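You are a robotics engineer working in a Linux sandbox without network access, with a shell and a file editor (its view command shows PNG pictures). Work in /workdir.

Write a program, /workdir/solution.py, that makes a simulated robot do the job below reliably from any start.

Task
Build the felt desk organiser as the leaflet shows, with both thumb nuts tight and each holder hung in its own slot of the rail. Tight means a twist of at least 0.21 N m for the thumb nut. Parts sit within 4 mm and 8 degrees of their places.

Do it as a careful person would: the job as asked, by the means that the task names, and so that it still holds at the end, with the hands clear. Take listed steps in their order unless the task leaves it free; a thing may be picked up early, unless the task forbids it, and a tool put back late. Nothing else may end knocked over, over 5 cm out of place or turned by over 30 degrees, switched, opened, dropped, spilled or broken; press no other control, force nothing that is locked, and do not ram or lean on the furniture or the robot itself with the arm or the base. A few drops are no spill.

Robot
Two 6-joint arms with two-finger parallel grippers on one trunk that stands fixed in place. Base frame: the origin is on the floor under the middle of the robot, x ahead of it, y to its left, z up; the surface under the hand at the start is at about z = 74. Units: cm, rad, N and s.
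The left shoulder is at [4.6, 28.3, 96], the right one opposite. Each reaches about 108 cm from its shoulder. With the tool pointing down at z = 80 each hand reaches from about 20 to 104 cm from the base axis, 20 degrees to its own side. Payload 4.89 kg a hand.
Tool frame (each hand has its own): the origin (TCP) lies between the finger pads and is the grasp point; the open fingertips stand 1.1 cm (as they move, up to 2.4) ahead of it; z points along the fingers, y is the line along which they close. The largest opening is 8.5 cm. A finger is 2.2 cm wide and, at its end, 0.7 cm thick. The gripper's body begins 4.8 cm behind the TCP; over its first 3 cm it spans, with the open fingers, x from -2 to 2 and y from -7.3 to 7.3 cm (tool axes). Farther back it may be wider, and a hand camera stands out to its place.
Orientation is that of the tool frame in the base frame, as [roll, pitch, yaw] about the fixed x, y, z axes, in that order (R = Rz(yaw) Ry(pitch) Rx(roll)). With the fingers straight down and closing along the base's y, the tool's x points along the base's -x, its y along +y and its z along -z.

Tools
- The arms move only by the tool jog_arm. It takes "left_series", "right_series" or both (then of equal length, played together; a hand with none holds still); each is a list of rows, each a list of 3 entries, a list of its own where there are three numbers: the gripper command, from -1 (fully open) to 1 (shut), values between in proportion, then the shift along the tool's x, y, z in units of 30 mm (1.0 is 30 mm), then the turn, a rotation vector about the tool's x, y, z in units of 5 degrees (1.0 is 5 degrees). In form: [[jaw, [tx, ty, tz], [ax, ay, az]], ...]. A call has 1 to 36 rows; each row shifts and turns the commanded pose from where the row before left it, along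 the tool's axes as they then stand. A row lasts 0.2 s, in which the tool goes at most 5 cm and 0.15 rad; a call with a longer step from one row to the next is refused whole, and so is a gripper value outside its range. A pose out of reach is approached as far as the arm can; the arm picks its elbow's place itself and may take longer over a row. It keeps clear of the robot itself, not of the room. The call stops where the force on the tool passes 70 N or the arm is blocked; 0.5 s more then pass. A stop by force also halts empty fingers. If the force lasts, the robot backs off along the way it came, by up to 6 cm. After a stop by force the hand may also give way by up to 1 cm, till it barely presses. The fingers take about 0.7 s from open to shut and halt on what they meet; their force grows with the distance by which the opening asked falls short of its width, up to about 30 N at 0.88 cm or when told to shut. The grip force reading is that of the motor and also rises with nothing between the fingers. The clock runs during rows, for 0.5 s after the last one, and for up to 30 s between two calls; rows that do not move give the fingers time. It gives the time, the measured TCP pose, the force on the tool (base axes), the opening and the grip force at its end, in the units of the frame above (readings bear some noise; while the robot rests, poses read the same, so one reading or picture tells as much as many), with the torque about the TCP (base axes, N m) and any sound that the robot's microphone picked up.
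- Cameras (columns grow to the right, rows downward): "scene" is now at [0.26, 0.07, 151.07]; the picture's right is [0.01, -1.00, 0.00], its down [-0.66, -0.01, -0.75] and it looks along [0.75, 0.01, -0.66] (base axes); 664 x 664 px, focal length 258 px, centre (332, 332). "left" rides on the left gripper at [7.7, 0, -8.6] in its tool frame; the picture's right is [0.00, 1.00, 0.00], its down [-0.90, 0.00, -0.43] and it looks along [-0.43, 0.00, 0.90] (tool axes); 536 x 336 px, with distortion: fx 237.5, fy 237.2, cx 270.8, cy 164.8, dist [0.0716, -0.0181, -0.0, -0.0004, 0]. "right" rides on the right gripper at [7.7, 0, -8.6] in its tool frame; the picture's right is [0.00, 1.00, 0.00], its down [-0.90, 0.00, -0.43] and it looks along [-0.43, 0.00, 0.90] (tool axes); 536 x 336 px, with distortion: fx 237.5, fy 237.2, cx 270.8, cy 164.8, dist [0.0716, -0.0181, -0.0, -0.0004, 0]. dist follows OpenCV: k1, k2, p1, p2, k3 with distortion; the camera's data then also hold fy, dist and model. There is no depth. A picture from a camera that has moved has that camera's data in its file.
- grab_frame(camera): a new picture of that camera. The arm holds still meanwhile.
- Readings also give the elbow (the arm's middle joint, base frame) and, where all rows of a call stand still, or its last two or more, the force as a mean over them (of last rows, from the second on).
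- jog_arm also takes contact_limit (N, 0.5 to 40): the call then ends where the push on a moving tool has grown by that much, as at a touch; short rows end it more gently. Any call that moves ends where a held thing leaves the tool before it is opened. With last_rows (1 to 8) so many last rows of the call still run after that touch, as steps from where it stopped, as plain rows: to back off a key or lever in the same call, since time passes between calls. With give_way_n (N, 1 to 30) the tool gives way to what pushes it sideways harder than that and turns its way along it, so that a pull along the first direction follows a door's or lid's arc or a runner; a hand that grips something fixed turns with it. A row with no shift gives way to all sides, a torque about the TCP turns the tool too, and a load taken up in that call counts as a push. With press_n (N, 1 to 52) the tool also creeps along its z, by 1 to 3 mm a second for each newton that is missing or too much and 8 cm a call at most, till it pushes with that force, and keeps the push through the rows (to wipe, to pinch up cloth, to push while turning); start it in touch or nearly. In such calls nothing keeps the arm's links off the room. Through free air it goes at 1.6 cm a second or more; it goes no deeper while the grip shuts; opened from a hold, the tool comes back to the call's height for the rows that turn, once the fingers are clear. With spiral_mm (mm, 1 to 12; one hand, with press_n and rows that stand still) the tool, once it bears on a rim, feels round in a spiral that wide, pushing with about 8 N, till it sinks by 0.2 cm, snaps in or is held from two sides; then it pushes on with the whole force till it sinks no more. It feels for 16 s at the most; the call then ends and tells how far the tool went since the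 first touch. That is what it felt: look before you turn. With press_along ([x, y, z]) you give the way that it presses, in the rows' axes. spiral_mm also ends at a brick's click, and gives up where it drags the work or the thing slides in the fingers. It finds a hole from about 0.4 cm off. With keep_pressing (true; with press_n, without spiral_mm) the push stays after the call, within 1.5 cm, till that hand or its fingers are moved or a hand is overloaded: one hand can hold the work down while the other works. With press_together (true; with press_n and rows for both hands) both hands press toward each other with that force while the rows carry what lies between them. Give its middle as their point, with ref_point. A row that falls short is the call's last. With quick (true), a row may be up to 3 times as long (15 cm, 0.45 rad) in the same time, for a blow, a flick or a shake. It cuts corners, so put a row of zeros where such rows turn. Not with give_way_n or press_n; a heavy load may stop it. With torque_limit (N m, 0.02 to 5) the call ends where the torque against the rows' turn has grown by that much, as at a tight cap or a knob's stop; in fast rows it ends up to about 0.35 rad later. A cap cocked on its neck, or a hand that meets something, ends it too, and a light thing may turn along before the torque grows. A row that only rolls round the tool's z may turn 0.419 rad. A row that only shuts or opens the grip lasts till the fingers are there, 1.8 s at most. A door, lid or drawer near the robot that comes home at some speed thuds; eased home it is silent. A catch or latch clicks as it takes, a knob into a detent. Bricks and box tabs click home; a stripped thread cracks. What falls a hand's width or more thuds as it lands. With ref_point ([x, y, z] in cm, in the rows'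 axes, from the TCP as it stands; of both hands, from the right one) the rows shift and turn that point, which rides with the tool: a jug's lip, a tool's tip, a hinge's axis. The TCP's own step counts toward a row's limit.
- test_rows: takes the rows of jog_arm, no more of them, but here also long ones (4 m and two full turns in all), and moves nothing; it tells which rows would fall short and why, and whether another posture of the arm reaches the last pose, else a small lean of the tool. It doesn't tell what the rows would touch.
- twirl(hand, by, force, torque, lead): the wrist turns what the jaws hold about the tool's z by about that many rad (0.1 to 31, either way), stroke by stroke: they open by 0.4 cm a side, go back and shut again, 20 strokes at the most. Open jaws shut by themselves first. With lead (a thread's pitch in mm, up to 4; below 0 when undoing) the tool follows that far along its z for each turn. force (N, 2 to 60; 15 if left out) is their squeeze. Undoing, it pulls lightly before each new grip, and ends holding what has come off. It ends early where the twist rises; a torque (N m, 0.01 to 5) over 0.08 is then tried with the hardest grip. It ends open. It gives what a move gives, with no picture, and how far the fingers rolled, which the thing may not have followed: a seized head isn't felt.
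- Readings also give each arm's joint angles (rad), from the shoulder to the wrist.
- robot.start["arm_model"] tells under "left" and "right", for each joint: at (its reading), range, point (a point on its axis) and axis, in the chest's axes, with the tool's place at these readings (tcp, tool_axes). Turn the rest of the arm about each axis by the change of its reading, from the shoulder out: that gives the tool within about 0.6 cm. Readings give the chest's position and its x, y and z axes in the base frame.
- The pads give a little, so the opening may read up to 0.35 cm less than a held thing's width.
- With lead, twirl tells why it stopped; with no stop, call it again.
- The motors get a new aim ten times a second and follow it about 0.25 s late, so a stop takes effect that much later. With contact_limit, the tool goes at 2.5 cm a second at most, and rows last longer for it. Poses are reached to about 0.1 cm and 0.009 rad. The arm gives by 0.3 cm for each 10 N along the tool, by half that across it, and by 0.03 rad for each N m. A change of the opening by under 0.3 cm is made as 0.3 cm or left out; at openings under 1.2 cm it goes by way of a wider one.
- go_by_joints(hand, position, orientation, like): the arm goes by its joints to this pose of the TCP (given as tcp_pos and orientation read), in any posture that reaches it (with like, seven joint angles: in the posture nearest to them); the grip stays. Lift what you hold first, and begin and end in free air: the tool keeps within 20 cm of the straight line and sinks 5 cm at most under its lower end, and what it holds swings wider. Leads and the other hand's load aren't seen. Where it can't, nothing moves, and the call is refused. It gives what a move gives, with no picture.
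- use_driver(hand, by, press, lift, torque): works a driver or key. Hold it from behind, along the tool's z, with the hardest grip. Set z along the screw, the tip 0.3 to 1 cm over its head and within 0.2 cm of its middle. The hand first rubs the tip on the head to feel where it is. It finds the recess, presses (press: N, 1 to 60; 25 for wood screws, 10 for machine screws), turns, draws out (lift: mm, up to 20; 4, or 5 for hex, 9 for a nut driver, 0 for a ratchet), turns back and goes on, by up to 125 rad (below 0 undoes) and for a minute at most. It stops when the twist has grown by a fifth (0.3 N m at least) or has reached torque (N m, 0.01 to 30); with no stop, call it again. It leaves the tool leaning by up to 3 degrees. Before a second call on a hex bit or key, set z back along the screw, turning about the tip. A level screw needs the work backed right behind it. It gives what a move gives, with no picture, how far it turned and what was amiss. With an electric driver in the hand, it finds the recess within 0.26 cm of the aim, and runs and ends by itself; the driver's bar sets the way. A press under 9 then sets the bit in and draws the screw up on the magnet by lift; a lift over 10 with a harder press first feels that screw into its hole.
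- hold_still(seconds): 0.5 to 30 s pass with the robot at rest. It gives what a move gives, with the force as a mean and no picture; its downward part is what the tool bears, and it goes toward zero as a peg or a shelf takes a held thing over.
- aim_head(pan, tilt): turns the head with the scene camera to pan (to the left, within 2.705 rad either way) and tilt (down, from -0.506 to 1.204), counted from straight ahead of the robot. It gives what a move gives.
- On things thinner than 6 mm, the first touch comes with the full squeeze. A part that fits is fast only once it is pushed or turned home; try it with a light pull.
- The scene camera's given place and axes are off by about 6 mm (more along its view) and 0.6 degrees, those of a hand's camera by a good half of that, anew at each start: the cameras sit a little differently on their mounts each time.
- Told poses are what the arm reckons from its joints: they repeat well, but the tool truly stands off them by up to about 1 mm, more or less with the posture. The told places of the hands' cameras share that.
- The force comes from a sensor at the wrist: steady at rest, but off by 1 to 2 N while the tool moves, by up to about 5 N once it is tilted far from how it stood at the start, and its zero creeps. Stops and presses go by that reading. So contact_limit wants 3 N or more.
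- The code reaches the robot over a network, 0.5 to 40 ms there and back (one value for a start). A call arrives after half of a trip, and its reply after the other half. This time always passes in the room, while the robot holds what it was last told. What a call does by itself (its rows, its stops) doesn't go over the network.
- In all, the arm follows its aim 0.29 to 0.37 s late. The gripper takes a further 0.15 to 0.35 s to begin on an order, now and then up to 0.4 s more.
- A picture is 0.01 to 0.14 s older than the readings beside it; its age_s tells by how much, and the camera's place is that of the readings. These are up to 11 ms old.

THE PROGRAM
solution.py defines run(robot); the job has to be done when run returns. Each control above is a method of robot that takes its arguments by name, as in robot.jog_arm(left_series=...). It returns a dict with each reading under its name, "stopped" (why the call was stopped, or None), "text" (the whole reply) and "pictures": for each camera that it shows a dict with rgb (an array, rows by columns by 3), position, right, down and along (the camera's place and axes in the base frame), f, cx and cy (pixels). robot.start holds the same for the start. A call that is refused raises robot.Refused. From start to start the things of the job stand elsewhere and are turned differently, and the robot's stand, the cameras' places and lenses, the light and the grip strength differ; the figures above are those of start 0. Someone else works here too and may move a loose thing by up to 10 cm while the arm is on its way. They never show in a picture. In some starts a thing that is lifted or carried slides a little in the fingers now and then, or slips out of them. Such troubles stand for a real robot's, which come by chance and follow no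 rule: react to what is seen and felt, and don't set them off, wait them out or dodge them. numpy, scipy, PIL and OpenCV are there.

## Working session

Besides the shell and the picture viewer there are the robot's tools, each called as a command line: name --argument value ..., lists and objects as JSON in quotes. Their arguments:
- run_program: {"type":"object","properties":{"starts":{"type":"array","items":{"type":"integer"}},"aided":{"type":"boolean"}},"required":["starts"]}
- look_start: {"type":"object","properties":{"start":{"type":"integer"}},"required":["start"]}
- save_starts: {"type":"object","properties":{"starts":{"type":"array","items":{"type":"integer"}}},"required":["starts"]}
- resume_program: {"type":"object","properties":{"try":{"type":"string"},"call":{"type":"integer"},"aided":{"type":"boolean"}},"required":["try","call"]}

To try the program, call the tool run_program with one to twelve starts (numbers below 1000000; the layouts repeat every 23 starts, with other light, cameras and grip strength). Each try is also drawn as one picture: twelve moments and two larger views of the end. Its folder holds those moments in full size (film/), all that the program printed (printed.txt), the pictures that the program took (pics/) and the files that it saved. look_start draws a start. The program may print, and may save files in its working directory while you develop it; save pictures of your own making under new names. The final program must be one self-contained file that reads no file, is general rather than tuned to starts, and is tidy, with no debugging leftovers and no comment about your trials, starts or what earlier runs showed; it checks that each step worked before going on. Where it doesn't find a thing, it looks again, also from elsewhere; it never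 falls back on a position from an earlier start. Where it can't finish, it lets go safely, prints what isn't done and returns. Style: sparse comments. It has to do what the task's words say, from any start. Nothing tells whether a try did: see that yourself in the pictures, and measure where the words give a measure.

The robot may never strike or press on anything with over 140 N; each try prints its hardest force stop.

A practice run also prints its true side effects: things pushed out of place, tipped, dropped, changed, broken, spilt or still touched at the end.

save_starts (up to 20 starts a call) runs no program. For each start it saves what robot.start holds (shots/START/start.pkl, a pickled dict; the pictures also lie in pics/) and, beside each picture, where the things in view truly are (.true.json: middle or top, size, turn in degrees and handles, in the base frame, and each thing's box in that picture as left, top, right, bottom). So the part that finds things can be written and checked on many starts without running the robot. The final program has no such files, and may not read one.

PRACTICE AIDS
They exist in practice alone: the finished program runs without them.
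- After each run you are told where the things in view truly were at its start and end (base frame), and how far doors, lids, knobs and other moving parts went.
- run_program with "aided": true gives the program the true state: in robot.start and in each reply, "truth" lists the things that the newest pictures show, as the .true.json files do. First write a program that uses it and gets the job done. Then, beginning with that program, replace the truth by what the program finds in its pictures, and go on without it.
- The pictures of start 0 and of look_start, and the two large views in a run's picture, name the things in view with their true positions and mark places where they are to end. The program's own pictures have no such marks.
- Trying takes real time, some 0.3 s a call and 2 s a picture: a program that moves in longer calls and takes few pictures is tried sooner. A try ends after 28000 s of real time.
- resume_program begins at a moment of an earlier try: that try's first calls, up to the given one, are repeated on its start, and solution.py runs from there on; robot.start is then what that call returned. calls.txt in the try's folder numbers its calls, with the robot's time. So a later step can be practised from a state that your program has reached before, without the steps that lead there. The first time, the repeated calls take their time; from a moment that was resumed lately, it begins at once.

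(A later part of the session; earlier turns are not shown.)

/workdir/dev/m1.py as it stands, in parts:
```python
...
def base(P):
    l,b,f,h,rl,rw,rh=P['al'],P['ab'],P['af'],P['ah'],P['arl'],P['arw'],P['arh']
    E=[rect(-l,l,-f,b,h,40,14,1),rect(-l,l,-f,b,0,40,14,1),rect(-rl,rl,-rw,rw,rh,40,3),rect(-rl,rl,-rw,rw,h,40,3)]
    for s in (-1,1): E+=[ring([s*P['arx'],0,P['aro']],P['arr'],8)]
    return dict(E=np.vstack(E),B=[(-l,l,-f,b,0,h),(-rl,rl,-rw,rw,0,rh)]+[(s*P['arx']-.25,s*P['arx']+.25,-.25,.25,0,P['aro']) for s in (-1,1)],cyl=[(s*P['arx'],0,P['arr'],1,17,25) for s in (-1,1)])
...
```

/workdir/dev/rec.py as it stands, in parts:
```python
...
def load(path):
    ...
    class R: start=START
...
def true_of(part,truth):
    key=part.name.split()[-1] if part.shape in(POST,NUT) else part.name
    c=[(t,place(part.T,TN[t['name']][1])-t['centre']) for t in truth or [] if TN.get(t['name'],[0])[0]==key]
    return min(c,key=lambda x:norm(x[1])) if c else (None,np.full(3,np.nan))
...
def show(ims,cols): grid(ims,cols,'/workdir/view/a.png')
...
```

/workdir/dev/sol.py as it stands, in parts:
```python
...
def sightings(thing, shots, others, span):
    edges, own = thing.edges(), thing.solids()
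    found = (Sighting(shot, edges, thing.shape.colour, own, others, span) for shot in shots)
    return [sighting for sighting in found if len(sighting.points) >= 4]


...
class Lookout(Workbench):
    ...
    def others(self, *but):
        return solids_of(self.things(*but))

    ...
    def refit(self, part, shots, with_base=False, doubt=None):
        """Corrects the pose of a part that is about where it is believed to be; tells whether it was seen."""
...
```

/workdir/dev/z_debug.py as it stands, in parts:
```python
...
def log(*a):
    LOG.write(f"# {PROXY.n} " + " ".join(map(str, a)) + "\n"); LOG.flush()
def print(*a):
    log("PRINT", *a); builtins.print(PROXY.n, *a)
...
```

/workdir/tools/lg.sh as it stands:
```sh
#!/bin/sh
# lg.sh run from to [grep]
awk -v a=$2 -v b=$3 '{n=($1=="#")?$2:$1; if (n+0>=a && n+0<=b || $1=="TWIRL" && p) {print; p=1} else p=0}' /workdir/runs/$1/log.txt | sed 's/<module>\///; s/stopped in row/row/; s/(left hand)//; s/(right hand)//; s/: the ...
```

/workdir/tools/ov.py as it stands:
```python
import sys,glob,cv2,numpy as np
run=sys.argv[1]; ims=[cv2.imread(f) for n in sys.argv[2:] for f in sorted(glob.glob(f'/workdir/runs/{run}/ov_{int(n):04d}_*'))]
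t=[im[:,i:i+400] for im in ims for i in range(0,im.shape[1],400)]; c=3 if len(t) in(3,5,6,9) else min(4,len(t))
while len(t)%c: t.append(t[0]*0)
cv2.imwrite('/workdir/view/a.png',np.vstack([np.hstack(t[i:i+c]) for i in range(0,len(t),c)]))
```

run_program --starts '[115,121]' --aided true

```text
start 115: the program ran to its end; ended at 407 s after 236 calls; force stops 0; side effects: org rail is still touched; picture: runs/038_start115/film.png
truly, at the start (base frame, cm): organiser base middle [88.2, -3.3, 83.0], turned -99.0 degrees; grooved post middle [94.9, -28.8, 83.4], turned -97.0 degrees; grooved post middle [94.1, -35.3, 83.4], turned -97.0 degrees; wide felt panel middle [87.8, 37.0, 78.4], turned 3.0 degrees; narrow felt panel middle [88.0, 32.6, 77.3], turned 3.0 degrees; slotted rail middle [88.2, 27.7, 76.0], turned 3.0 degrees; top bar middle [78.8, 20.4, 74.5], turned 0.0 degrees; pen cup middle [77.5, -34.7, 77.7], turned -103.0 degrees; clip dish middle [70.0, 12.1, 75.6], turned 168.0 degrees; marker pocket middle [67.9, -16.9, 76.7], turned 174.0 degrees; cable hook middle [69.3, 3.2, 76.5], turned -14.0 degrees; thumb nut middle [63.9, -31.2, 74.8], turned 176.0 degrees; thumb nut middle [73.2, -5.2, 74.8], turned 82.0 degrees; slotted holder middle [88.0, 32.6, 75.1], turned -87.0 degrees; peg holder middle [94.5, -31.9, 76.0], turned -97.0 degrees
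truly, at the end (base frame, cm): organiser base middle [78.7, -1.3, 83.0], turned -95.0 degrees; grooved post middle [81.7, 13.7, 82.5], turned -96.0 degrees; grooved post middle [79.3, -16.5, 82.5], turned 86.0 degrees; wide felt panel middle [80.5, -1.5, 79.1], turned -95.0 degrees; narrow felt panel middle [88.0, 32.6, 77.3], turned 3.0 degrees; slotted rail middle [79.9, -1.5, 92.7], turned -94.0 degrees; top bar middle [78.8, 20.4, 74.5], turned 0.0 degrees; pen cup middle [77.5, -34.7, 77.7], turned -103.0 degrees; clip dish middle [70.0, 12.1, 75.6], turned 168.0 degrees; marker pocket middle [67.9, -16.9, 76.7], turned 174.0 degrees; cable hook middle [69.3, 3.2, 76.5], turned -14.0 degrees; thumb nut middle [63.9, -31.2, 74.8], turned 176.0 degrees; peg holder middle [94.5, -31.9, 76.0], turned -97.0 degrees; leaflet middle [113.5, -5.0, 87.3], turned -99.0 degrees; slotted holder middle [88.0, 32.6, 75.1], turned -87.0 degrees
111 the first post did not go in
ine 2152, in insert
    if not self.refit(part, self.watch(arm, part, 2), True):
                            ~~~~~~~~~~^^^^^^^^^^^^^^
  File "solution.py", line 2044, in watch
    return self.look_around(observer, edge_sets, count, (19, 26, 34), keep_out) + [self.shoot(arm)]
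           ~~~~~~~~~~~~~~~~^^^^^^^^^^^^^^^^^^^^^^^^^^^^^^^^^^^^^^^^^^^^^^^^^^^^
  File "solution.py", line 1356, in look_around
    shot = self.look_from(arm, tools[best], False)
  File "solution.py", line 1331, in look_from
    return [self.shoot(arm)]
            ~~~~~~~~~~^^^^^
  File "solution.py", line 1320, in shoot
    picture = self.robot.grab_frame(camera=arm.name)["pictures"][arm.name]
              ~~~~~~~~~~~~~~~~~~~~~^^^^^^^^^^^^^^^^^
  File "solution.py", line 2328, in call
    if s.n > LIMIT: raise RuntimeError("call limit")
                    ^^^^^^^^^^^^^^^^^^^^^^^^^^^^^^^^
RuntimeError: call limit

calls 236 clock 407 wall 495 cpu 57 MB 304

start 121: the program ran to its end; ended at 400 s after 236 calls; force stops 0; side effects: none; picture: runs/038_start121/film.png
truly, at the start (base frame, cm): organiser base middle [88.6, -0.7, 83.0], turned -86.0 degrees; grooved post middle [91.1, -27.8, 83.4], turned -85.0 degrees; grooved post middle [91.7, -34.3, 83.4], turned -85.0 degrees; wide felt panel middle [85.1, 35.6, 78.4], turned 8.0 degrees; narrow felt panel middle [85.8, 31.1, 77.3], turned 8.0 degrees; slotted rail middle [86.4, 26.3, 76.0], turned 8.0 degrees; top bar middle [82.0, 20.3, 74.5], turned 0.0 degrees; pen cup middle [70.4, -5.4, 77.7], turned 143.0 degrees; clip dish middle [70.5, 13.6, 75.6], turned 127.0 degrees; marker pocket middle [77.0, -25.4, 76.7], turned 91.0 degrees; cable hook middle [75.3, 2.8, 76.5], turned 28.0 degrees; thumb nut middle [68.5, -17.2, 74.8], turned -8.0 degrees; thumb nut middle [77.9, -33.6, 74.8], turned -171.0 degrees; peg holder middle [91.4, -30.9, 76.0], turned -85.0 degrees; spear finial middle [70.5, -64.5, 75.5], turned 180.0 degrees; welcome sign middle [78.8, -66.0, 77.0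], turned -90.0 degrees
truly, at the end (base frame, cm): organiser base middle [80.2, -0.7, 83.0], turned -89.0 degrees; grooved post middle [81.7, 14.4, 82.6], turned -88.0 degrees; grooved post middle [82.2, -15.8, 82.5], turned 91.0 degrees; wide felt panel middle [81.9, -0.7, 79.1], turned -89.0 degrees; narrow felt panel middle [85.8, 31.1, 77.3], turned 8.0 degrees; slotted rail middle [81.6, -0.6, 83.9], turned -89.0 degrees; top bar middle [82.0, 20.3, 74.5], turned 0.0 degrees; pen cup middle [70.4, -5.4, 77.7], turned 143.0 degrees; clip dish middle [70.5, 13.6, 75.6], turned 127.0 degrees; marker pocket middle [77.0, -25.4, 76.7], turned 91.0 degrees; cable hook middle [67.7, 3.7, 76.5], turned -150.0 degrees; thumb nut middle [68.5, -17.2, 74.8], turned -8.0 degrees; thumb nut middle [77.9, -33.6, 74.8], turned -171.0 degrees; peg holder middle [91.4, -30.9, 76.0], turned -85.0 degrees; slotted holder middle [85.8, 31.1, 75.1], turned -82.0 degrees; leaflet middle [117.7, -1.6, 87.3], turned -88.0 degrees
ile "solution.py", line 1722, in take
    self.make_room(arm)
    ~~~~~~~~~~~~~~^^^^^
  File "solution.py", line 1284, in make_room
    self.withdraw(self.other(arm))
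    ~~~~~~~~~~~~~^^^^^^^^^^^^^^^^^
  File "solution.py", line 1280, in withdraw
    self.travel(arm, arm.home)
    ~~~~~~~~~~~^^^^^^^^^^^^^^^
  File "solution.py", line 1268, in travel
    other, path = self.other(arm), self.find_way(arm, goal, 25 if insist else 4)
                                   ~~~~~~~~~~~~~^^^^^^^^^^^^^^^^^^^^^^^^^^^^^^^^
  File "solution.py", line 1260, in find_way
    if "fall short" not in self.robot.test_rows(**{arm.name + "_series": rows})["text"]:
                           ~~~~~~~~~~~~~~~~~~~~^^^^^^^^^^^^^^^^^^^^^^^^^^^^^^^^
  File "solution.py", line 2328, in call
    if s.n > LIMIT: raise RuntimeError("call limit")
                    ^^^^^^^^^^^^^^^^^^^^^^^^^^^^^^^^
RuntimeError: call limit

calls 236 clock 400 wall 494 cpu 56 MB 306
```

```bash
cd /workdir; tools/lg.sh 038_start115 40 160 | grep -v TEST | cut -c1-300
```

```text
# 40 survey [('leaflet',[115.0,-4.0,85.0]),('leaflet',[114.0,-72.0,85.0]),('peg holder',[95.0,-32.0,76.0]),('slotted holder',[88.0,33.0,75.0]),('stranger',[84.0,-66.0,75.0])] [[0.141,-0.186,0.374,-0.001,-0.002,-0.003],[-0.098,0.21
# 40   base [88.2,-3.2,74.4] merit 0.73 err[-0.01,0.11,0.05] yaw-98.6/-99.0 tilt0.0/0
# 40   wide panel [87.7,37.3,78.2] merit 0.75 err[-0.11,0.31,-0.22] yaw2.9/3.0 tilt0.0/0
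# 40   narrow panel [87.9,32.8,77.3] merit 0.72 err[-0.09,0.15,-0.03] yaw-177.1/3.0 tilt0.0/0
# 40   top bar [78.7,20.6,74.5] merit 0.71 err[-0.06,0.17,0.0] yaw179.7/0.0 tilt0.0/0
# 40   rail [88.1,27.9,76.0] merit 0.74 err[-0.06,0.16,0.02] yaw2.8/3.0 tilt0.0/0
# 40   first post [94.2,-35.3,83.5] merit 0.65 err[0.06,0.03,0.08] yaw-96.1/-97.0 tilt0.0/0
# 40   second post [94.9,-28.8,83.5] merit 0.66 err[0.01,0.01,0.1] yaw-96.2/-97.0 tilt0.0/0
# 40   pen cup [77.2,-34.6,77.8] merit 0.70 err[0.03,-0.0,0.05] yaw-103.3/-103.0 tilt0.0/0
# 40   clip dish [69.9,12.6,75.6] merit 0.69 err[-0.14,0.14,0.0] yaw168.0/168.0 tilt0.0/0
# 40   marker pocket [67.9,-16.5,76.8] merit 0.64 err[-0.06,0.02,0.05] yaw175.0/174.0 tilt0.0/0
# 40   cable hook [69.1,3.0,76.5] merit 0.73 err[-0.06,0.14,0.0] yaw-14.4/-14.0 tilt0.0/0
# 40   first nut [63.9,-31.2,74.8] merit 0.73 err[-0.0,-0.05,-0.0] yaw-135.4/176.0 tilt0.0/0
# 40   second nut [73.1,-5.2,74.8] merit 0.76 err[-0.07,0.04,-0.0] yaw105.1/82.0 tilt0.0/0
# 40 plan second nut right set down cost 7.1 tool z[-0.0,0.0,-1.0] x[0.26,-0.97,-0.0] at [0.0,0.0,2.8]
  42 t76 take/travel r p[73.07,-5.18,86.85] F[0.1,0.2,0.0] M[-0.03,0.02,0.01] w8.53
  43 t77 take/jaws r p[73.07,-5.17,86.85] F[-0.1,0.4,0.2] M[-0.06,0.0,0.02] w5.85
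# 44 refit second nut n1 seen [0.81] moved [0.06,-0.01,-0.0] 0.0deg err[-0.01,0.03,-0.0] yaw105.1/82.0 tilt0.0/0
  45 t80 prepare/take r p[73.25,-5.14,81.84] F[0.2,0.0,0.7] M[0.0,0.02,0.01] w5.85
  46 t83 prepare/take r p[73.2,-5.13,76.82] F[0.5,0.4,0.6] M[-0.06,0.07,0.03] w5.85
# 47 refit second nut n1 seen [0.7] moved [-0.03,-0.0,0.0] 0.0deg err[-0.04,0.03,0.0] yaw105.2/82.0 tilt0.0/0
  48 t85 take/jaws r p[73.2,-5.14,76.82] F[0.3,0.3,0.6] M[-0.04,0.05,0.03] w2.75
  49 t86 lift/draw_out r p[73.23,-5.16,78.3] F[0.0,0.5,-0.4] M[-0.06,0.02,0.02] w2.75
  51 t95 set_down/travel r p[80.6,-37.14,87.26] F[0.0,0.7,0.1] M[-0.09,0.02,0.02] w2.75
  52 t98 set_down/travel r p[81.04,-47.0,78.88] F[-0.2,-0.1,0.9] M[0.04,0.0,0.03] w2.75
# 53 refit second nut n1 seen [0.83] moved [0.02,0.02,0.03] 0.0deg err[-0.03,0.01,-0.01] yaw-150.0/-173.0 tilt0.3/0
  54 t100 prepare/set_down r p[80.94,-46.97,77.35] F[0.1,-0.3,0.4] M[0.04,0.03,0.03] w2.75
  55 t103 prepare/set_down r p[80.99,-47.08,76.84] F[-0.5,0.3,1.4] M[-0.04,-0.03,0.02] w2.75 STOP row 11  limit
  56 t104 let_go/jaws r p[80.99,-47.07,76.84] F[-0.2,0.3,0.8] M[-0.05,-0.02,0.02] w3.67
  57 t106 let_go/back_off r p[80.98,-47.07,81.78] F[-0.2,0.3,-0.5] M[-0.04,-0.02,0.01] w3.67
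# 58 refit second nut n1 seen [0.77] moved [0.0,0.01,0.0] 0.0deg err[0.0,0.06,0.0] yaw-150.0/-172.0 tilt0.0/0
  59 t109 drag/jaws l p[49.96,41.94,110.02] F[0.7,0.2,0.3] M[-0.03,0.09,0.01] w4.05
  61 t113 drag/travel l p[88.05,11.95,84.2] F[0.3,-0.2,-0.1] M[0.06,-0.04,0.01] w4.05
  62 t115 drag/jaws r p[80.98,-47.08,81.77] F[0.0,-0.4,0.4] M[0.05,0.02,0.02] w3.94
  64 t122 drag/travel r p[83.41,-18.79,86.14] F[-0.1,-2.4,1.4] M[0.24,0.16,0.28] w3.94
# 66 refit base n2 seen [0.61] moved [-0.1,0.05,0.0] 0.1deg err[-0.11,0.16,0.05] yaw-98.7/-99.0 tilt0.0/0
  67 t126 prepare/drag l p[91.63,11.94,80.78] F[-0.2,-1.2,0.1] M[0.15,-0.07,0.12] w4.05
  68 t129 prepare/drag r p[86.8,-18.77,82.69] F[0.4,-2.2,1.2] M[0.21,0.17,0.25] w3.94
  69 t130 drag/jaws l p[91.62,11.89,80.79] F[-0.2,-3.1,0.5] M[0.19,-0.1,0.05] w0.61
  70 t132 drag/jaws r p[86.9,-18.85,82.7] F[-0.1,-4.7,1.3] M[0.14,0.15,0.23] w0.61
  71 t137 prepare/drag l p[80.87,14.14,80.71] F[6.7,-1.4,0.5] M[0.16,-0.2,0.07] w0.61 r p[78.24,-16.84,82.63] F[4.6,-4.5,0.9] M[0.18,0.13,0.23] w0.61
  72 t138 drag/jaws l p[80.89,14.14,80.69] F[0.5,-0.5,-0.1] M[0.09,-0.03,0.05] w4.01
  73 t140 drag/back_off l p[77.22,14.07,84.26] F[0.7,-1.0,-0.6] M[0.13,-0.05,0.1] w4.01
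  74 t142 drag/jaws r p[78.24,-16.85,82.63] F[0.7,-2.5,0.8] M[0.25,0.16,0.27] w4.01
  75 t145 drag/back_off r p[74.57,-16.79,86.2] F[0.3,-2.4,0.4] M[0.22,0.07,0.27] w4.01
# 77 refit base n2 seen [0.6] moved [0.36,0.08,0.0] 0.1deg err[-0.14,0.19,0.05] yaw-94.7/-95.0 tilt0.0/0
# 77 plan first post right mount cost 2.8 tool z[0.7,-0.08,-0.71] x[-0.7,0.08,-0.71] at [0.4,-1.8,10.3]
  81 t153 take/travel r p[86.06,-27.78,93.12] F[-0.6,-2.4,0.8] M[0.24,0.04,0.3] w4.01
  82 t154 take/jaws r p[86.05,-27.78,93.12] F[-0.7,-2.7,0.9] M[0.28,0.04,0.33] w5.81
# 83 refit first post n1 seen [0.45] moved [-0.0,0.04,-0.01] 0.1deg err[0.01,0.04,0.09] yaw-96.3/-97.0 tilt0.0/0
  84 t157 mount_all/take r p[89.57,-28.14,89.76] F[-0.2,-2.3,1.1] M[0.24,0.1,0.26] w5.81
  85 t160 mount_all/take r p[93.21,-28.56,86.17] F[-0.2,-2.5,1.2] M[0.25,0.11,0.31] w5.81
# 86 refit first post n1 seen [0.5] moved [-0.01,0.01,-0.0] 0.0deg err[-0.0,0.06,0.09] yaw-96.3/-97.0 tilt0.0/0
  87 t161 take/settle r p[93.09,-28.57,86.14] F[-0.2,-2.6,1.0] M[0.25,0.09,0.32] w5.81
  88 t163 take/jaws r p[92.99,-28.57,86.15] F[0.0,-2.6,1.1] M[0.27,0.12,0.3] w2.79
  89 t165 lift/draw_out r p[93.07,-28.58,89.59] F[0.2,-2.4,-0.8] M[0.24,0.1,0.27] w2.79
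  91 t171 insert/travel r p[79.83,14.12,103.6] F[-0.2,-2.7,-0.2] M[0.27,0.12,0.32] w2.79
# 99 refit first post n3 seen [0.62,0.58] moved [0.25,0.03,-0.1] 0.2deg err[0.11,0.08,-0.12] yaw-94.7/-95.0 tilt0.4/0 base moved [-0.0,0.13,0.0] 0.18deg err[-0.15,0.31,0.05] yaw-94.6/-95.0 tilt0.0/0 off [-0.04,0.3,18.23] 0.4
  100 t178 mount_all/insert r p[79.56,14.1,103.82] F[0.0,-2.8,-0.3] M[0.28,0.14,0.3] w2.79
  101 t180 enter/feel r p[79.56,14.1,103.82] F[0.2,-2.8,-0.4] M[0.29,0.14,0.31] w2.79
  102 t181 enter/settle r p[79.59,14.11,102.94] F[0.3,-2.6,0.3] M[0.29,0.23,0.29] w2.79
  103 t184 enter/lower r p[79.48,14.08,102.46] F[0.0,-2.4,1.9] M[0.23,0.1,0.27] w2.79 STOP row 11  limit
  104 t185 lower/feel r p[79.48,14.08,102.46] F[0.1,-2.2,1.5] M[0.22,0.1,0.26] w2.79
  105 t186 enter/lower r p[79.48,14.08,102.46] F[0.0,-2.1,1.8] M[0.22,0.11,0.25] w2.79
  106 t188 enter/lower r p[79.42,14.17,102.45] F[-0.1,-2.5,2.0] M[0.22,0.13,0.27] w2.79 STOP row 6  limit
  107 t189 lower/feel r p[79.54,14.05,102.47] F[-0.3,-2.0,1.7] M[0.29,0.09,0.3] w2.79
  108 t190 enter/lower r p[79.54,14.05,102.47] F[-0.4,-2.1,1.5] M[0.29,0.07,0.3] w2.79
  109 t192 enter/lower r p[79.48,14.07,102.44] F[0.0,-2.4,1.8] M[0.26,0.12,0.3] w2.79 STOP row 6  limit
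  110 t194 lower/feel r p[79.48,14.07,102.44] F[0.0,-2.7,1.5] M[0.28,0.14,0.32] w2.79
  111 t195 give_up/draw_out r p[79.51,14.07,103.83] F[-0.3,-2.1,-0.6] M[0.2,0.07,0.26] w2.79
# 111 PRINT the first post did not go in
# 111 plan first post right mount cost 1.1 tool z[0.7,-0.06,-0.71] x[-0.71,0.06,-0.71] at [0.4,-2.1,10.4]
# 116 refit first post n3 seen [0.66,0.64] moved [-0.08,0.01,0.01] 0.3deg err[0.08,0.13,-0.01] yaw-94.7/-95.0 tilt0.3/0 base moved [-0.01,0.04,-0.0] 0.11deg err[-0.16,0.36,0.05] yaw-94.7/-95.0 tilt0.0/0 off [0.09,-0.13,18.54] 0.3
  119 t202 mount_all/insert r p[79.62,14.09,103.78] F[-0.1,-2.1,-0.1] M[0.21,0.14,0.24] w2.79
  120 t203 enter/feel r p[79.63,14.08,103.79] F[0.0,-2.4,-0.1] M[0.23,0.15,0.27] w2.79
  121 t204 enter/settle r p[79.77,14.05,102.9] F[0.0,-2.6,0.3] M[0.25,0.18,0.29] w2.79
  122 t207 enter/lower r p[79.72,14.04,102.22] F[0.2,-3.2,1.4] M[0.19,0.15,0.28] w2.79 STOP row 11  limit
  123 t209 lower/feel r p[79.72,14.09,102.27] F[-0.1,-3.5,0.9] M[0.24,0.15,0.32] w2.79
  124 t210 enter/lower r p[79.72,14.09,102.27] F[-0.1,-3.6,0.8] M[0.23,0.12,0.33] w2.79
  125 t211 enter/lower r p[79.74,13.98,102.09] F[-0.3,-5.0,0.2] M[0.0,0.08,0.23] w2.79 STOP row 6  limit
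  126 t213 lower/feel r p[79.74,13.99,102.08] F[0.0,-4.8,0.2] M[-0.02,0.13,0.21] w2.79
  127 t214 enter/lower r p[79.73,13.99,102.08] F[0.1,-4.9,0.2] M[0.01,0.14,0.23] w2.79
  128 t215 enter/lower r p[79.8,13.94,102.0] F[0.6,-4.9,1.0] M[0.0,0.0,0.23] w2.79
  129 t217 seat_down/lower r p[79.75,13.94,101.28] F[-1.0,-5.3,0.1] M[-0.05,0.14,0.23] w2.79 STOP row 7  limit
  130 t219 lower/feel r p[79.74,13.95,101.28] F[-0.4,-5.2,-0.3] M[-0.05,0.12,0.22] w2.79
  131 t219 seat_down/lower r p[79.76,13.95,101.28] F[-0.6,-5.2,-1.1] M[-0.05,0.16,0.23] w2.79
  132 t227 seat_down/lower r p[79.82,13.89,87.99] F[3.1,-9.5,2.8] M[0.16,0.24,0.19] w2.79
  133 t230 seat_down/lower r p[79.82,13.89,86.18] F[3.0,-9.6,3.3] M[0.1,0.17,0.14] w2.79
  134 t232 insert/seat_down r p[79.81,13.89,85.4] F[2.5,-10.0,2.7] M[0.12,0.06,0.19] w2.79
# 138 refit first post n2 seen [0.64,0.74] moved [-0.21,0.01,0.19] 0.5deg err[-0.12,0.09,0.09] yaw-94.9/-95.0 tilt0.4/0 base moved [0.09,-0.26,-0.0] 0.06deg err[-0.07,0.1,0.05] yaw-94.6/-95.0 tilt0.0/0 off [-0.03,-0.12,0.24] 0.5
  139 t237 let_go/jaws r p[79.82,13.89,85.37] F[-0.3,-2.4,1.0] M[0.24,0.09,0.3] w3.64
  140 t239 let_go/back_off r p[76.08,14.41,88.76] F[0.8,-2.3,0.8] M[0.21,0.17,0.27] w3.64
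# 142 refit first post n2 seen [0.63,0.67] moved [-0.1,0.01,0.01] 0.6deg err[-0.22,0.1,0.31] yaw-94.5/-96.0 tilt0.8/0 base moved [-0.03,0.02,-0.0] 0.05deg err[-0.1,0.12,0.05] yaw-94.7/-95.0 tilt0.0/0 off [-0.02,-0.2,0.26] 0.8
# 142 plan second post right mount cost 2.7 tool z[0.05,0.5,-0.87] x[0.09,0.86,0.5] at [1.6,0.0,10.8]
  146 t249 take/travel r p[93.55,-41.23,94.8] F[0.1,-0.2,0.6] M[-0.04,0.05,0.05] w3.64
  147 t250 take/jaws r p[93.53,-41.2,94.84] F[-0.1,-0.1,0.7] M[-0.05,0.03,0.04] w5.24
# 148 refit second post n1 seen [0.73] moved [-0.05,0.02,0.0] 0.0deg err[0.02,0.05,0.08] yaw-96.1/-97.0 tilt0.0/0
  149 t253 mount_all/take r p[93.7,-38.93,90.92] F[0.0,-0.2,1.2] M[-0.08,0.03,0.03] w5.24
  150 t256 mount_all/take r p[93.96,-36.47,86.62] F[0.0,-0.3,1.3] M[-0.07,0.03,0.04] w5.24
# 151 refit second post n1 seen [0.58] moved [0.01,-0.02,0.01] 0.0deg err[0.02,0.03,0.09] yaw-96.1/-97.0 tilt0.0/0
  152 t257 take/jaws r p[93.97,-36.48,86.63] F[-0.1,0.0,1.4] M[-0.08,0.04,0.04] w2.21
  153 t260 lift/draw_out r p[94.01,-36.44,90.05] F[0.0,0.1,-0.9] M[-0.08,0.03,0.03] w2.21
  155 t268 insert/travel r p[79.33,-15.12,104.08] F[-0.6,-0.3,-1.0] M[0.07,-0.06,0.05] w2.21
```

```bash
cd /workdir; tools/lg.sh 038_start121 40 41 | grep survey | cut -c1-420;  tools/lg.sh 038_start121 70 135 | grep -v TEST | cut -c1-300; cat runs/037_start115/pics/143_left.json
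```

```text
# 40 survey [('leaflet',[119.0,-2.0,85.0]),('leaflet',[113.0,-72.0,85.0]),('peg holder',[91.0,-31.0,76.0]),('slotted holder',[86.0,31.0,75.0]),('stranger',[84.0,-66.0,75.0])] [[0.095,0.351,-0.182,-0.0,-0.004,0.005],[0.361,-0.01,-0
  70 t124 prepare/drag r p[90.95,-16.02,80.74] F[1.5,-0.1,0.6] M[0.0,0.17,-0.02] w4.03
  71 t126 drag/jaws l p[88.52,14.93,80.69] F[0.0,0.1,-0.2] M[-0.05,-0.06,-0.01] w0.61
  72 t127 drag/jaws r p[90.95,-16.02,80.72] F[1.9,-0.5,0.8] M[-0.07,0.31,-0.04] w0.61
  73 t132 prepare/drag l p[80.9,14.83,80.63] F[4.7,-1.7,1.0] M[-0.12,-0.21,-0.03] w0.61 r p[81.16,-16.22,80.64] F[7.8,1.0,0.2] M[-0.08,0.25,-0.05] w0.61
  74 t134 drag/jaws l p[80.91,14.83,80.62] F[-0.1,0.3,0.0] M[-0.04,-0.08,-0.02] w4.0
  75 t136 drag/back_off l p[77.24,14.86,84.23] F[0.4,0.4,-0.1] M[-0.05,-0.05,-0.05] w4.0
  76 t139 drag/jaws r p[81.16,-16.22,80.63] F[2.5,0.1,0.2] M[0.0,0.26,-0.03] w4.0
  77 t141 drag/back_off r p[77.46,-16.24,84.27] F[2.5,0.2,0.1] M[-0.03,0.21,-0.05] w4.0
# 79 refit base n2 seen [0.66] moved [-0.03,-0.01,0.0] 0.1deg err[-0.03,0.04,0.05] yaw-89.2/-89.0 tilt0.0/0
# 79 plan first post right mount cost 2.8 tool z[0.7,0.06,-0.71] x[-0.7,-0.06,-0.71] at [0.4,-1.8,10.3]
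  83 t149 take/travel r p[82.35,-28.72,93.27] F[1.9,-0.1,0.1] M[-0.02,0.16,-0.02] w4.0
  84 t150 take/jaws r p[82.35,-28.71,93.26] F[2.1,-0.1,0.4] M[-0.02,0.22,-0.01] w5.79
# 85 refit first post n1 seen [0.43] moved [-0.01,0.03,-0.01] 0.0deg err[0.1,-0.11,0.11] yaw-85.2/-85.0 tilt0.0/0
  86 t153 mount_all/take r p[85.93,-28.28,89.71] F[2.0,0.0,0.9] M[-0.02,0.25,0.0] w5.79
  87 t156 mount_all/take r p[89.4,-28.07,86.19] F[2.1,-0.2,0.7] M[-0.02,0.25,0.04] w5.79
# 88 refit first post n1 seen [0.53] moved [-0.01,0.04,-0.0] 0.0deg err[0.09,-0.07,0.11] yaw-85.2/-85.0 tilt0.0/0
  89 t158 take/jaws r p[89.4,-28.07,86.19] F[2.1,0.0,0.3] M[-0.03,0.19,0.03] w2.82
  90 t160 lift/draw_out r p[89.4,-28.08,89.65] F[2.5,-0.1,-1.3] M[0.0,0.23,0.02] w2.82
  92 t166 insert/travel r p[79.92,14.5,103.69] F[2.1,0.3,-0.6] M[-0.02,0.27,-0.05] w2.82
# 100 refit first post n3 seen [0.65,0.7] moved [0.12,0.01,-0.17] 0.7deg err[0.15,-0.07,-0.06] yaw-89.1/-89.0 tilt0.7/0 base moved [0.0,0.02,-0.0] 0.03deg err[-0.02,0.06,0.05] yaw-89.2/-89.0 tilt0.0/0 off [0.0,0.13,18.29] 0.8
  101 t173 mount_all/insert r p[79.7,14.51,103.86] F[2.5,0.2,-1.0] M[-0.03,0.25,-0.03] w2.82
  102 t175 enter/feel r p[79.7,14.52,103.84] F[2.7,0.2,-0.9] M[-0.02,0.27,-0.04] w2.82
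  103 t176 enter/settle r p[79.81,14.51,103.03] F[2.3,0.1,0.0] M[-0.04,0.32,-0.03] w2.82
  104 t177 enter/settle r p[79.72,14.53,102.86] F[2.4,0.1,-0.3] M[-0.02,0.33,-0.02] w2.82
  105 t178 enter/settle r p[79.76,14.4,102.97] F[2.0,0.3,-0.2] M[-0.05,0.28,-0.05] w2.82
  106 t181 enter/lower r p[79.76,14.52,102.0] F[2.8,-1.1,-0.1] M[-0.1,0.2,-0.03] w2.82
  107 t188 seat_down/lower r p[79.92,14.43,88.2] F[4.9,-2.3,1.2] M[0.05,0.33,-0.05] w2.82
  108 t191 seat_down/lower r p[79.9,14.42,85.9] F[4.9,-3.0,0.6] M[0.16,0.41,-0.01] w2.82
  109 t193 insert/seat_down r p[79.89,14.42,85.59] F[4.5,-2.7,0.8] M[0.13,0.34,-0.1] w2.82
# 113 refit first post n2 seen [0.59,0.79] moved [0.02,0.0,-0.1] 0.1deg err[0.18,0.04,-0.16] yaw-89.5/-90.0 tilt0.0/0 base moved [0.0,-0.1,-0.0] 0.15deg err[-0.02,-0.04,0.05] yaw-89.4/-89.0 tilt0.0/0 off [-0.01,0.11,0.09] 0.1
  114 t195 let_go/jaws r p[79.81,14.53,85.57] F[2.4,-0.4,0.6] M[0.03,0.28,0.02] w3.65
  115 t198 let_go/back_off r p[76.25,14.48,88.99] F[2.5,0.1,-0.1] M[-0.02,0.2,-0.03] w3.65
# 117 refit first post n2 seen [0.59,0.69] moved [-0.01,0.01,-0.21] 0.2deg err[0.17,-0.05,-0.06] yaw-89.3/-90.0 tilt0.2/0 base moved [0.01,0.03,-0.0] 0.02deg err[-0.01,-0.01,0.05] yaw-89.4/-89.0 tilt0.0/0 off [0.01,0.08,-0.11] 0.2
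# 117 plan second post right mount cost 1.8 tool z[0.04,-0.5,-0.87] x[-0.08,0.86,-0.5] at [-0.7,0.0,10.2]
  121 t206 take/travel r p[91.24,-28.49,94.77] F[-1.5,-0.4,-0.4] M[0.03,-0.22,0.11] w3.65
  122 t207 take/jaws r p[91.24,-28.48,94.64] F[-1.3,-0.3,-0.6] M[0.01,-0.19,0.1] w5.25
# 123 refit second post n1 seen [0.7] moved [-0.01,0.03,-0.01] 0.0deg err[0.03,-0.1,0.11] yaw-84.9/-85.0 tilt0.0/0
  124 t209 mount_all/take r p[91.44,-30.82,90.35] F[-1.6,0.2,-0.4] M[-0.03,-0.22,0.11] w5.25
  125 t212 mount_all/take r p[91.64,-33.36,85.97] F[-1.6,0.3,-0.1] M[-0.03,-0.22,0.1] w5.25
# 126 refit second post n1 seen [0.66] moved [0.02,0.01,-0.0] 0.0deg err[0.05,-0.09,0.11] yaw-84.9/-85.0 tilt0.0/0
  127 t214 take/jaws r p[91.65,-33.37,85.98] F[-1.8,0.0,-0.7] M[-0.08,-0.25,0.09] w2.21
  128 t216 lift/draw_out r p[91.66,-33.3,89.45] F[-1.6,0.2,-2.4] M[-0.07,-0.23,0.08] w2.21
  130 t224 insert/travel r p[82.16,-16.84,103.47] F[1.8,-0.8,-0.4] M[0.01,0.23,0.16] w2.21
{"position": [54.69, 29.29, 107.65], "right": [0.5007, 0.8657, -0.0016], "down": [0.1956, -0.1114, 0.9744], "along": [0.8432, -0.4881, -0.225], "f": 237.5, "cx": 270.8, "cy": 164.8, "fy": 237.2, "dist": [0.0716, -0.0181, -0.0, -0.0004, 0], "model": "radial", "age_s": 0.079}
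```

```bash
cd /workdir; grep -h survey runs/038_start115/log.txt | sed 's/.*\])\] //'; python tools/ov.py 038_start115 99 116 138; cat dev/rec.py
```

```text
[[0.141, -0.186, 0.374, -0.001, -0.002, -0.003], [-0.098, 0.214, -0.511, 0.007, -0.005, 0.006]]
from data import *
import sol
START=pickle.load(open('/workdir/shots/0/start.pkl','rb'))
def load(path):
    st=pickle.load(open(path if path[0]=='/' else '/workdir/runs/'+path,'rb'))
    class R: start=START
    s=Builder(R)
    for n,(T,lost) in st['parts'].items(): s.parts[n].T,s.parts[n].lost=T,lost
    s.base.mounted=[s.parts[n] for n in st['mounted']]
    s.fixtures=[Thing(n,{"leaflet":LEAFLET,"peg holder":PEG_HOLDER,"slotted holder":SLOTTED_HOLDER}.get(n) or fixture_shape(b),T) for n,T,b in st['fixtures']]
    s.table,s.bare,s.site=st['table'],st['bare'],st['site']
    for a,(e,w,asked,part,hold,span,T,width,*_) in zip(s.arms,st['arms']):
        a.camera.error,a.camera.wood,a.asked,a.part,a.hold,a.span,a.T,a.aim,a.width=e,w,asked,s.parts.get(part),hold,span,T,T,width
    for a in s.arms:
        if a.part: a.grip(a.part,inv(a.hold),a.span)
    shots=[]
    for told,png,focal,centre,lens,right,wood,aT,aS in st.get('shots',[]):
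        pic=dict(right=told[:3,0],down=told[:3,1],along=told[:3,2],position=told[:3,3],rgb=cv2.imdecode(png,1),f=focal[0],fy=focal[1],cx=centre[0],cy=centre[1],dist=lens)
        h=Shot(pic,s.arms[right].camera,Solids(aT,aS)); h.wood=wood; shots.append(h)
    return s,s.parts.get(st.get('part')),shots,st
def true_of(part,truth):
    key=part.name.split()[-1] if part.shape in(POST,NUT) else part.name
    c=[(t,place(part.T,TN[t['name']][1])-t['centre']) for t in truth or [] if TN.get(t['name'],[0])[0]==key]
    return min(c,key=lambda x:norm(x[1])) if c else (None,np.full(3,np.nan))
def zoom(shot,things,others,centre,size,px=500,dots=True):
    half=float(np.clip(size*237/norm(shot.eye-centre),15,200)); sc=px/2/half
    o=shot.project(np.array([centre],float))[0][0].round()-half
    im=cv2.warpAffine((255*(shot.image/255)**.7).astype('uint8'),np.array([[sc,0,-o[0]*sc],[0,sc,-o[1]*sc]],float),(px,px),flags=cv2.INTER_CUBIC)
    for t in things if dots else []:
        for f in sightings(t,[shot],others+solids_of([x for x in things if x is not t]),1.5):
            for q,off,g in zip((f.uv-o)*sc,f.offset,f.strength):
                cv2.circle(im,(int(q[0]*16),int(q[1]*16)),20,(0,255,0) if g>6 and abs(off)<.8 else (255,0,255),-1,cv2.LINE_AA,4)
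    return im[::-1,::-1] if shot.R[2,1]>0 else im
def show(ims,cols): grid(ims,cols,'/workdir/view/a.png')
def ortho(h,T,o,u,v,ru,rv,sc=45,gamma=.8):
    a,b=np.meshgrid(ru[0]+np.arange(int((ru[1]-ru[0])*sc))/sc,rv[1]-np.arange(int((rv[1]-rv[0])*sc))/sc)
    P=carry(T,(np.array(o)+a[...,None]*u+b[...,None]*v).reshape(-1,3)); uv=h.project(P)[0].reshape(a.shape+(2,))
    im=sample(h.image,uv[...,0],uv[...,1],cv2.INTER_CUBIC).clip(0,255); im=(255*(im/255)**gamma).astype('uint8').copy()
    for x in range(int(np.ceil(ru[0])),int(ru[1])+1):
        for y in range(int(np.ceil(rv[0])),int(rv[1])+1): cv2.circle(im,(int((x-ru[0])*sc),int((rv[1]-y)*sc)),1+(y==0 or x%5==0),(0,255,255),-1)
    return im
```

View /workdir/view/a.png

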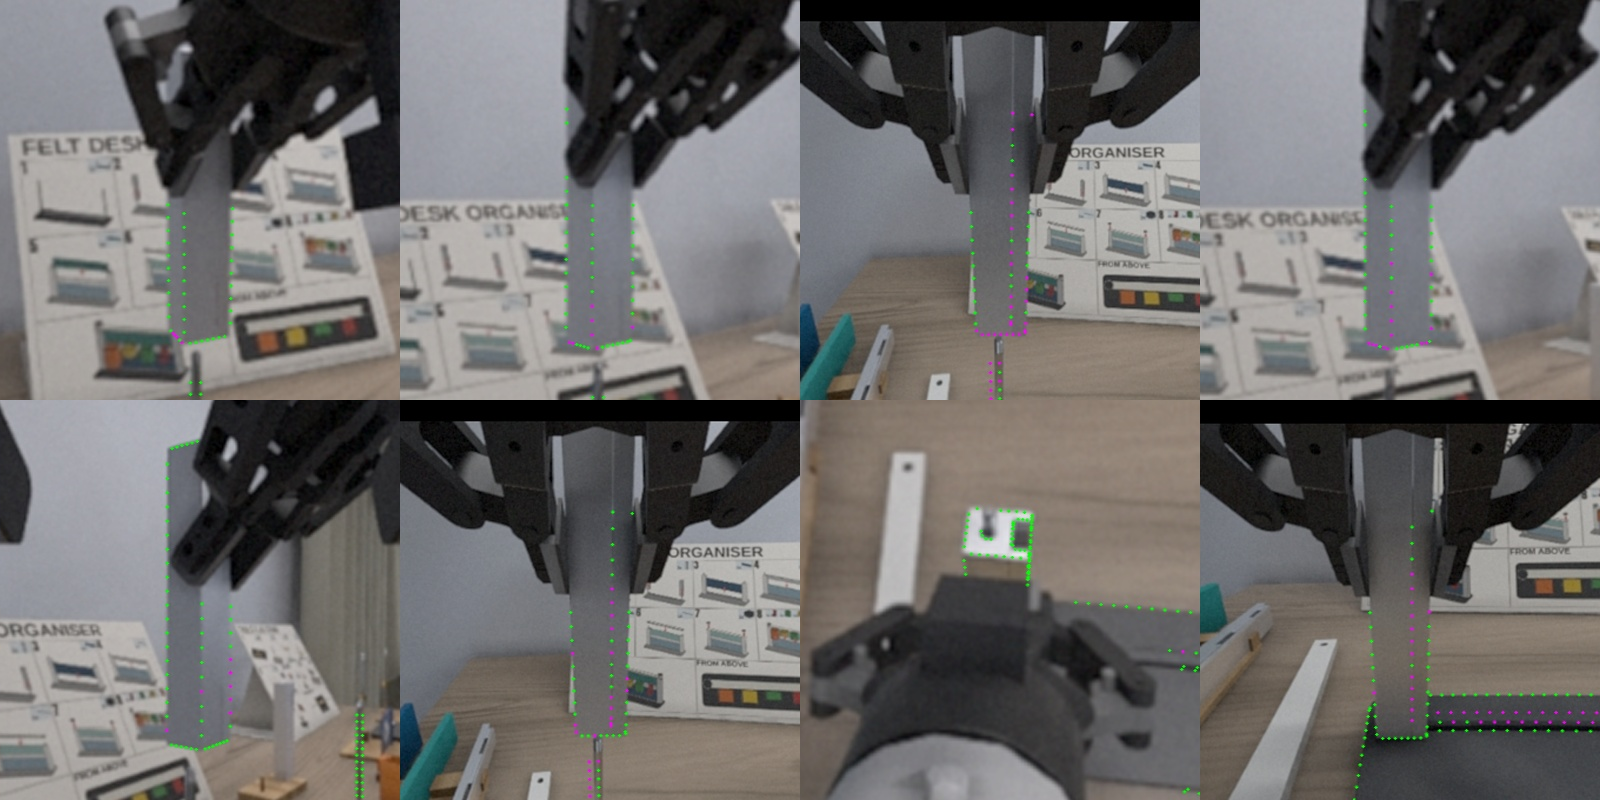

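```bash
cd /workdir/dev; export OMP_NUM_THREADS=1 OPENBLAS_NUM_THREADS=1; python - <<'E'
from rec import *
ims=[]
for n in (99,116):
    b,part,shots,st=load(f'038_start115/refit_{n:04d}.pkl')
    print('before',true_of(b.base,st['truth'])[1].round(2), true_of(part,st['truth'])[1].round(2))
    b.refit(part,shots,True)
    print('after',true_of(b.base,st['truth'])[1].round(2), true_of(part,st['truth'])[1].round(2),[s.shake.round(3) for s in shots])
    for s in shots:
        im=cv2.resize((255*(s.image/255)**.7).astype('uint8'),None,fx=1.2,fy=1.2,interpolation=cv2.INTER_CUBIC)
        for t in (part,b.base):
            for f in sightings(t,[s],b.others(t),1.5):
                for q,off,g in zip(f.uv*1.2,f.offset,f.strength):
                    cv2.circle(im,(int(q[0]*16),int(q[1]*16)),14,(0,255,0) if g>6 and abs(off)<.8 else (255,0,255),-1,cv2.LINE_AA,4)
        ims.append(im[::-1,::-1] if s.R[2,1]>0 else im)
show(ims,3)
E
```

```text
before [-0.14  0.19  0.05] [-0.14  0.05 -0.02]
after [-0.15  0.31  0.05] [ 0.12  0.06 -0.12] [array([-0.007, -0.003, -0.004,  0.   , -0.   , -0.   ]), array([ 0.003,  0.005,  0.003, -0.   ,  0.   , -0.   ]), array([-0.001,  0.002,  0.002, -0.   , -0.   , -0.   ])]
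before [-0.15  0.31  0.05] [ 0.17  0.12 -0.03]
after [-0.16  0.36  0.05] [ 0.08  0.13 -0.01] [array([ 0.   ,  0.006,  0.001, -0.   , -0.   , -0.   ]), array([-0.006,  0.003,  0.004, -0.   , -0.   , -0.   ]), array([ 0.005,  0.001,  0.001, -0.   ,  0.   ,  0.   ])]
```

View /workdir/view/a.png

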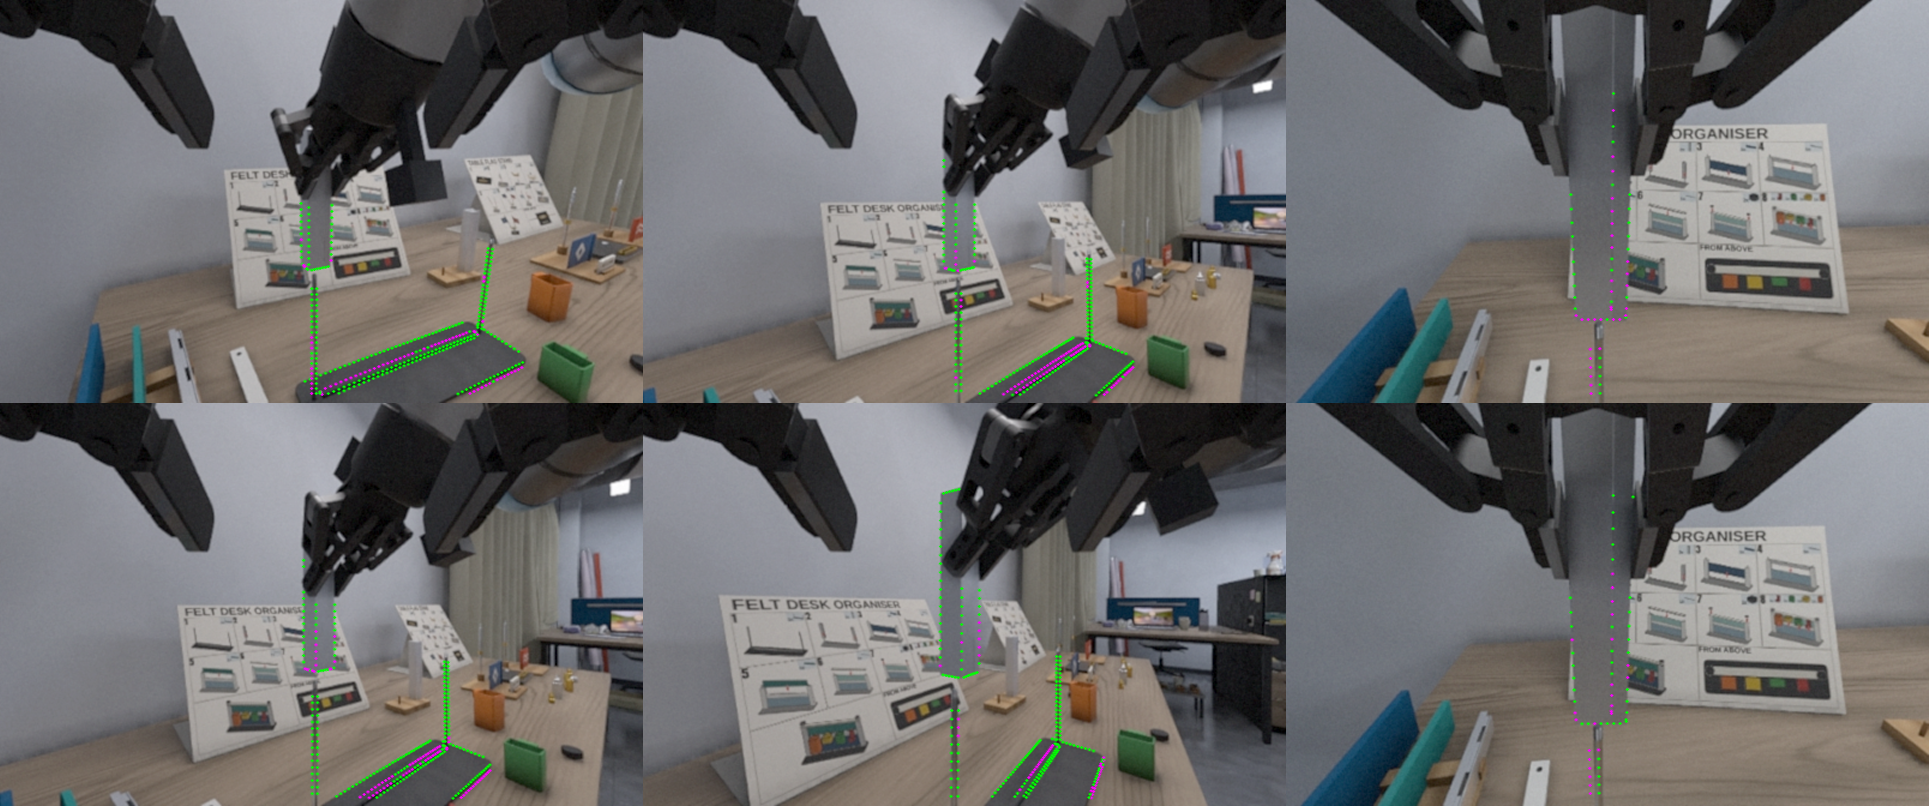

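```bash
cd /workdir/dev; nproc; free -g | head -2; ls -d ../runs/0{2,3}*_* | while read d; do n=$(ls $d | grep -c refit_); [ $n -gt 0 ] && echo -n "$(basename $d):$n "; done; echo; cat > hov.py <<'E'
import sys, glob, re, time
from rec import *
import sol
def cases(pattern):
    out=[]
    for lg in sorted(glob.glob(f'/workdir/runs/{pattern}/log.txt')):
        for l in open(lg):
            m=re.match(r'# (\d+) refit (.*?) n(\d) .*base moved.* off \[([^\]]*)\]',l)
            if m and 'err' in l:
                off=[float(x) for x in m.group(4).split(',')]
                if off[2]>1.4 and abs(off[0])<2: out.append((lg.split('/')[-2],int(m.group(1)),m.group(2)))
    return out
def rel(b,part,st):
    e=true_of(part,st['truth'])[1]-true_of(b.base,st['truth'])[1]
    return e@b.base.T[:3,:3]
E
python - <<'E'
from hov import *
c=cases('03[2568]_*'); print(len(c))
from collections import Counter; print(Counter(x[2] for x in c))
E
```

```text
2
               total        used        free      shared  buff/cache   available
Mem:               3           0           3           0           0           3
021_start26:58 021_start28:102 021_start32:138 021_start35:86 022_start32:3 024_start30:69 024_start33:96 024_start34:87 024_start38:68 024_start44:81 024_start49:80 029_start47:91 029_start48:72 029_start52:68 029_start54:73 029_start59:69 029_start60:82 029_start62:94 029_start63:82 030_start38:4 031_start38:4 032_start69:81 032_start70:78 032_start72:72 032_start73:78 032_start74:96 032_start81:74 032_start87:66 032_start88:77 032_start89:72 032_start91:80 033_start69:10 034_start54:21 035_start101:87 035_start102:88 035_start103:90 035_start105:79 035_start107:73 035_start108:76 035_start113:83 035_start94:76 035_start98:67 035_start99:71 036_start116:75 036_start123:81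 036_start124:79 036_start127:79 036_start129:83 036_start130:72 036_start131:77 036_start132:83 036_start134:79 036_start136:79 038_start115:24 038_start121:26 
377
Counter({'first post': 34, 'second post': 34, 'top bar': 33, 'wide panel': 32, 'rail': 31, 'narrow panel': 31, 'marker pocket': 31, 'pen cup': 31, 'first nut': 30, 'second nut': 30, 'cable hook': 30, 'clip dish': 30})
```

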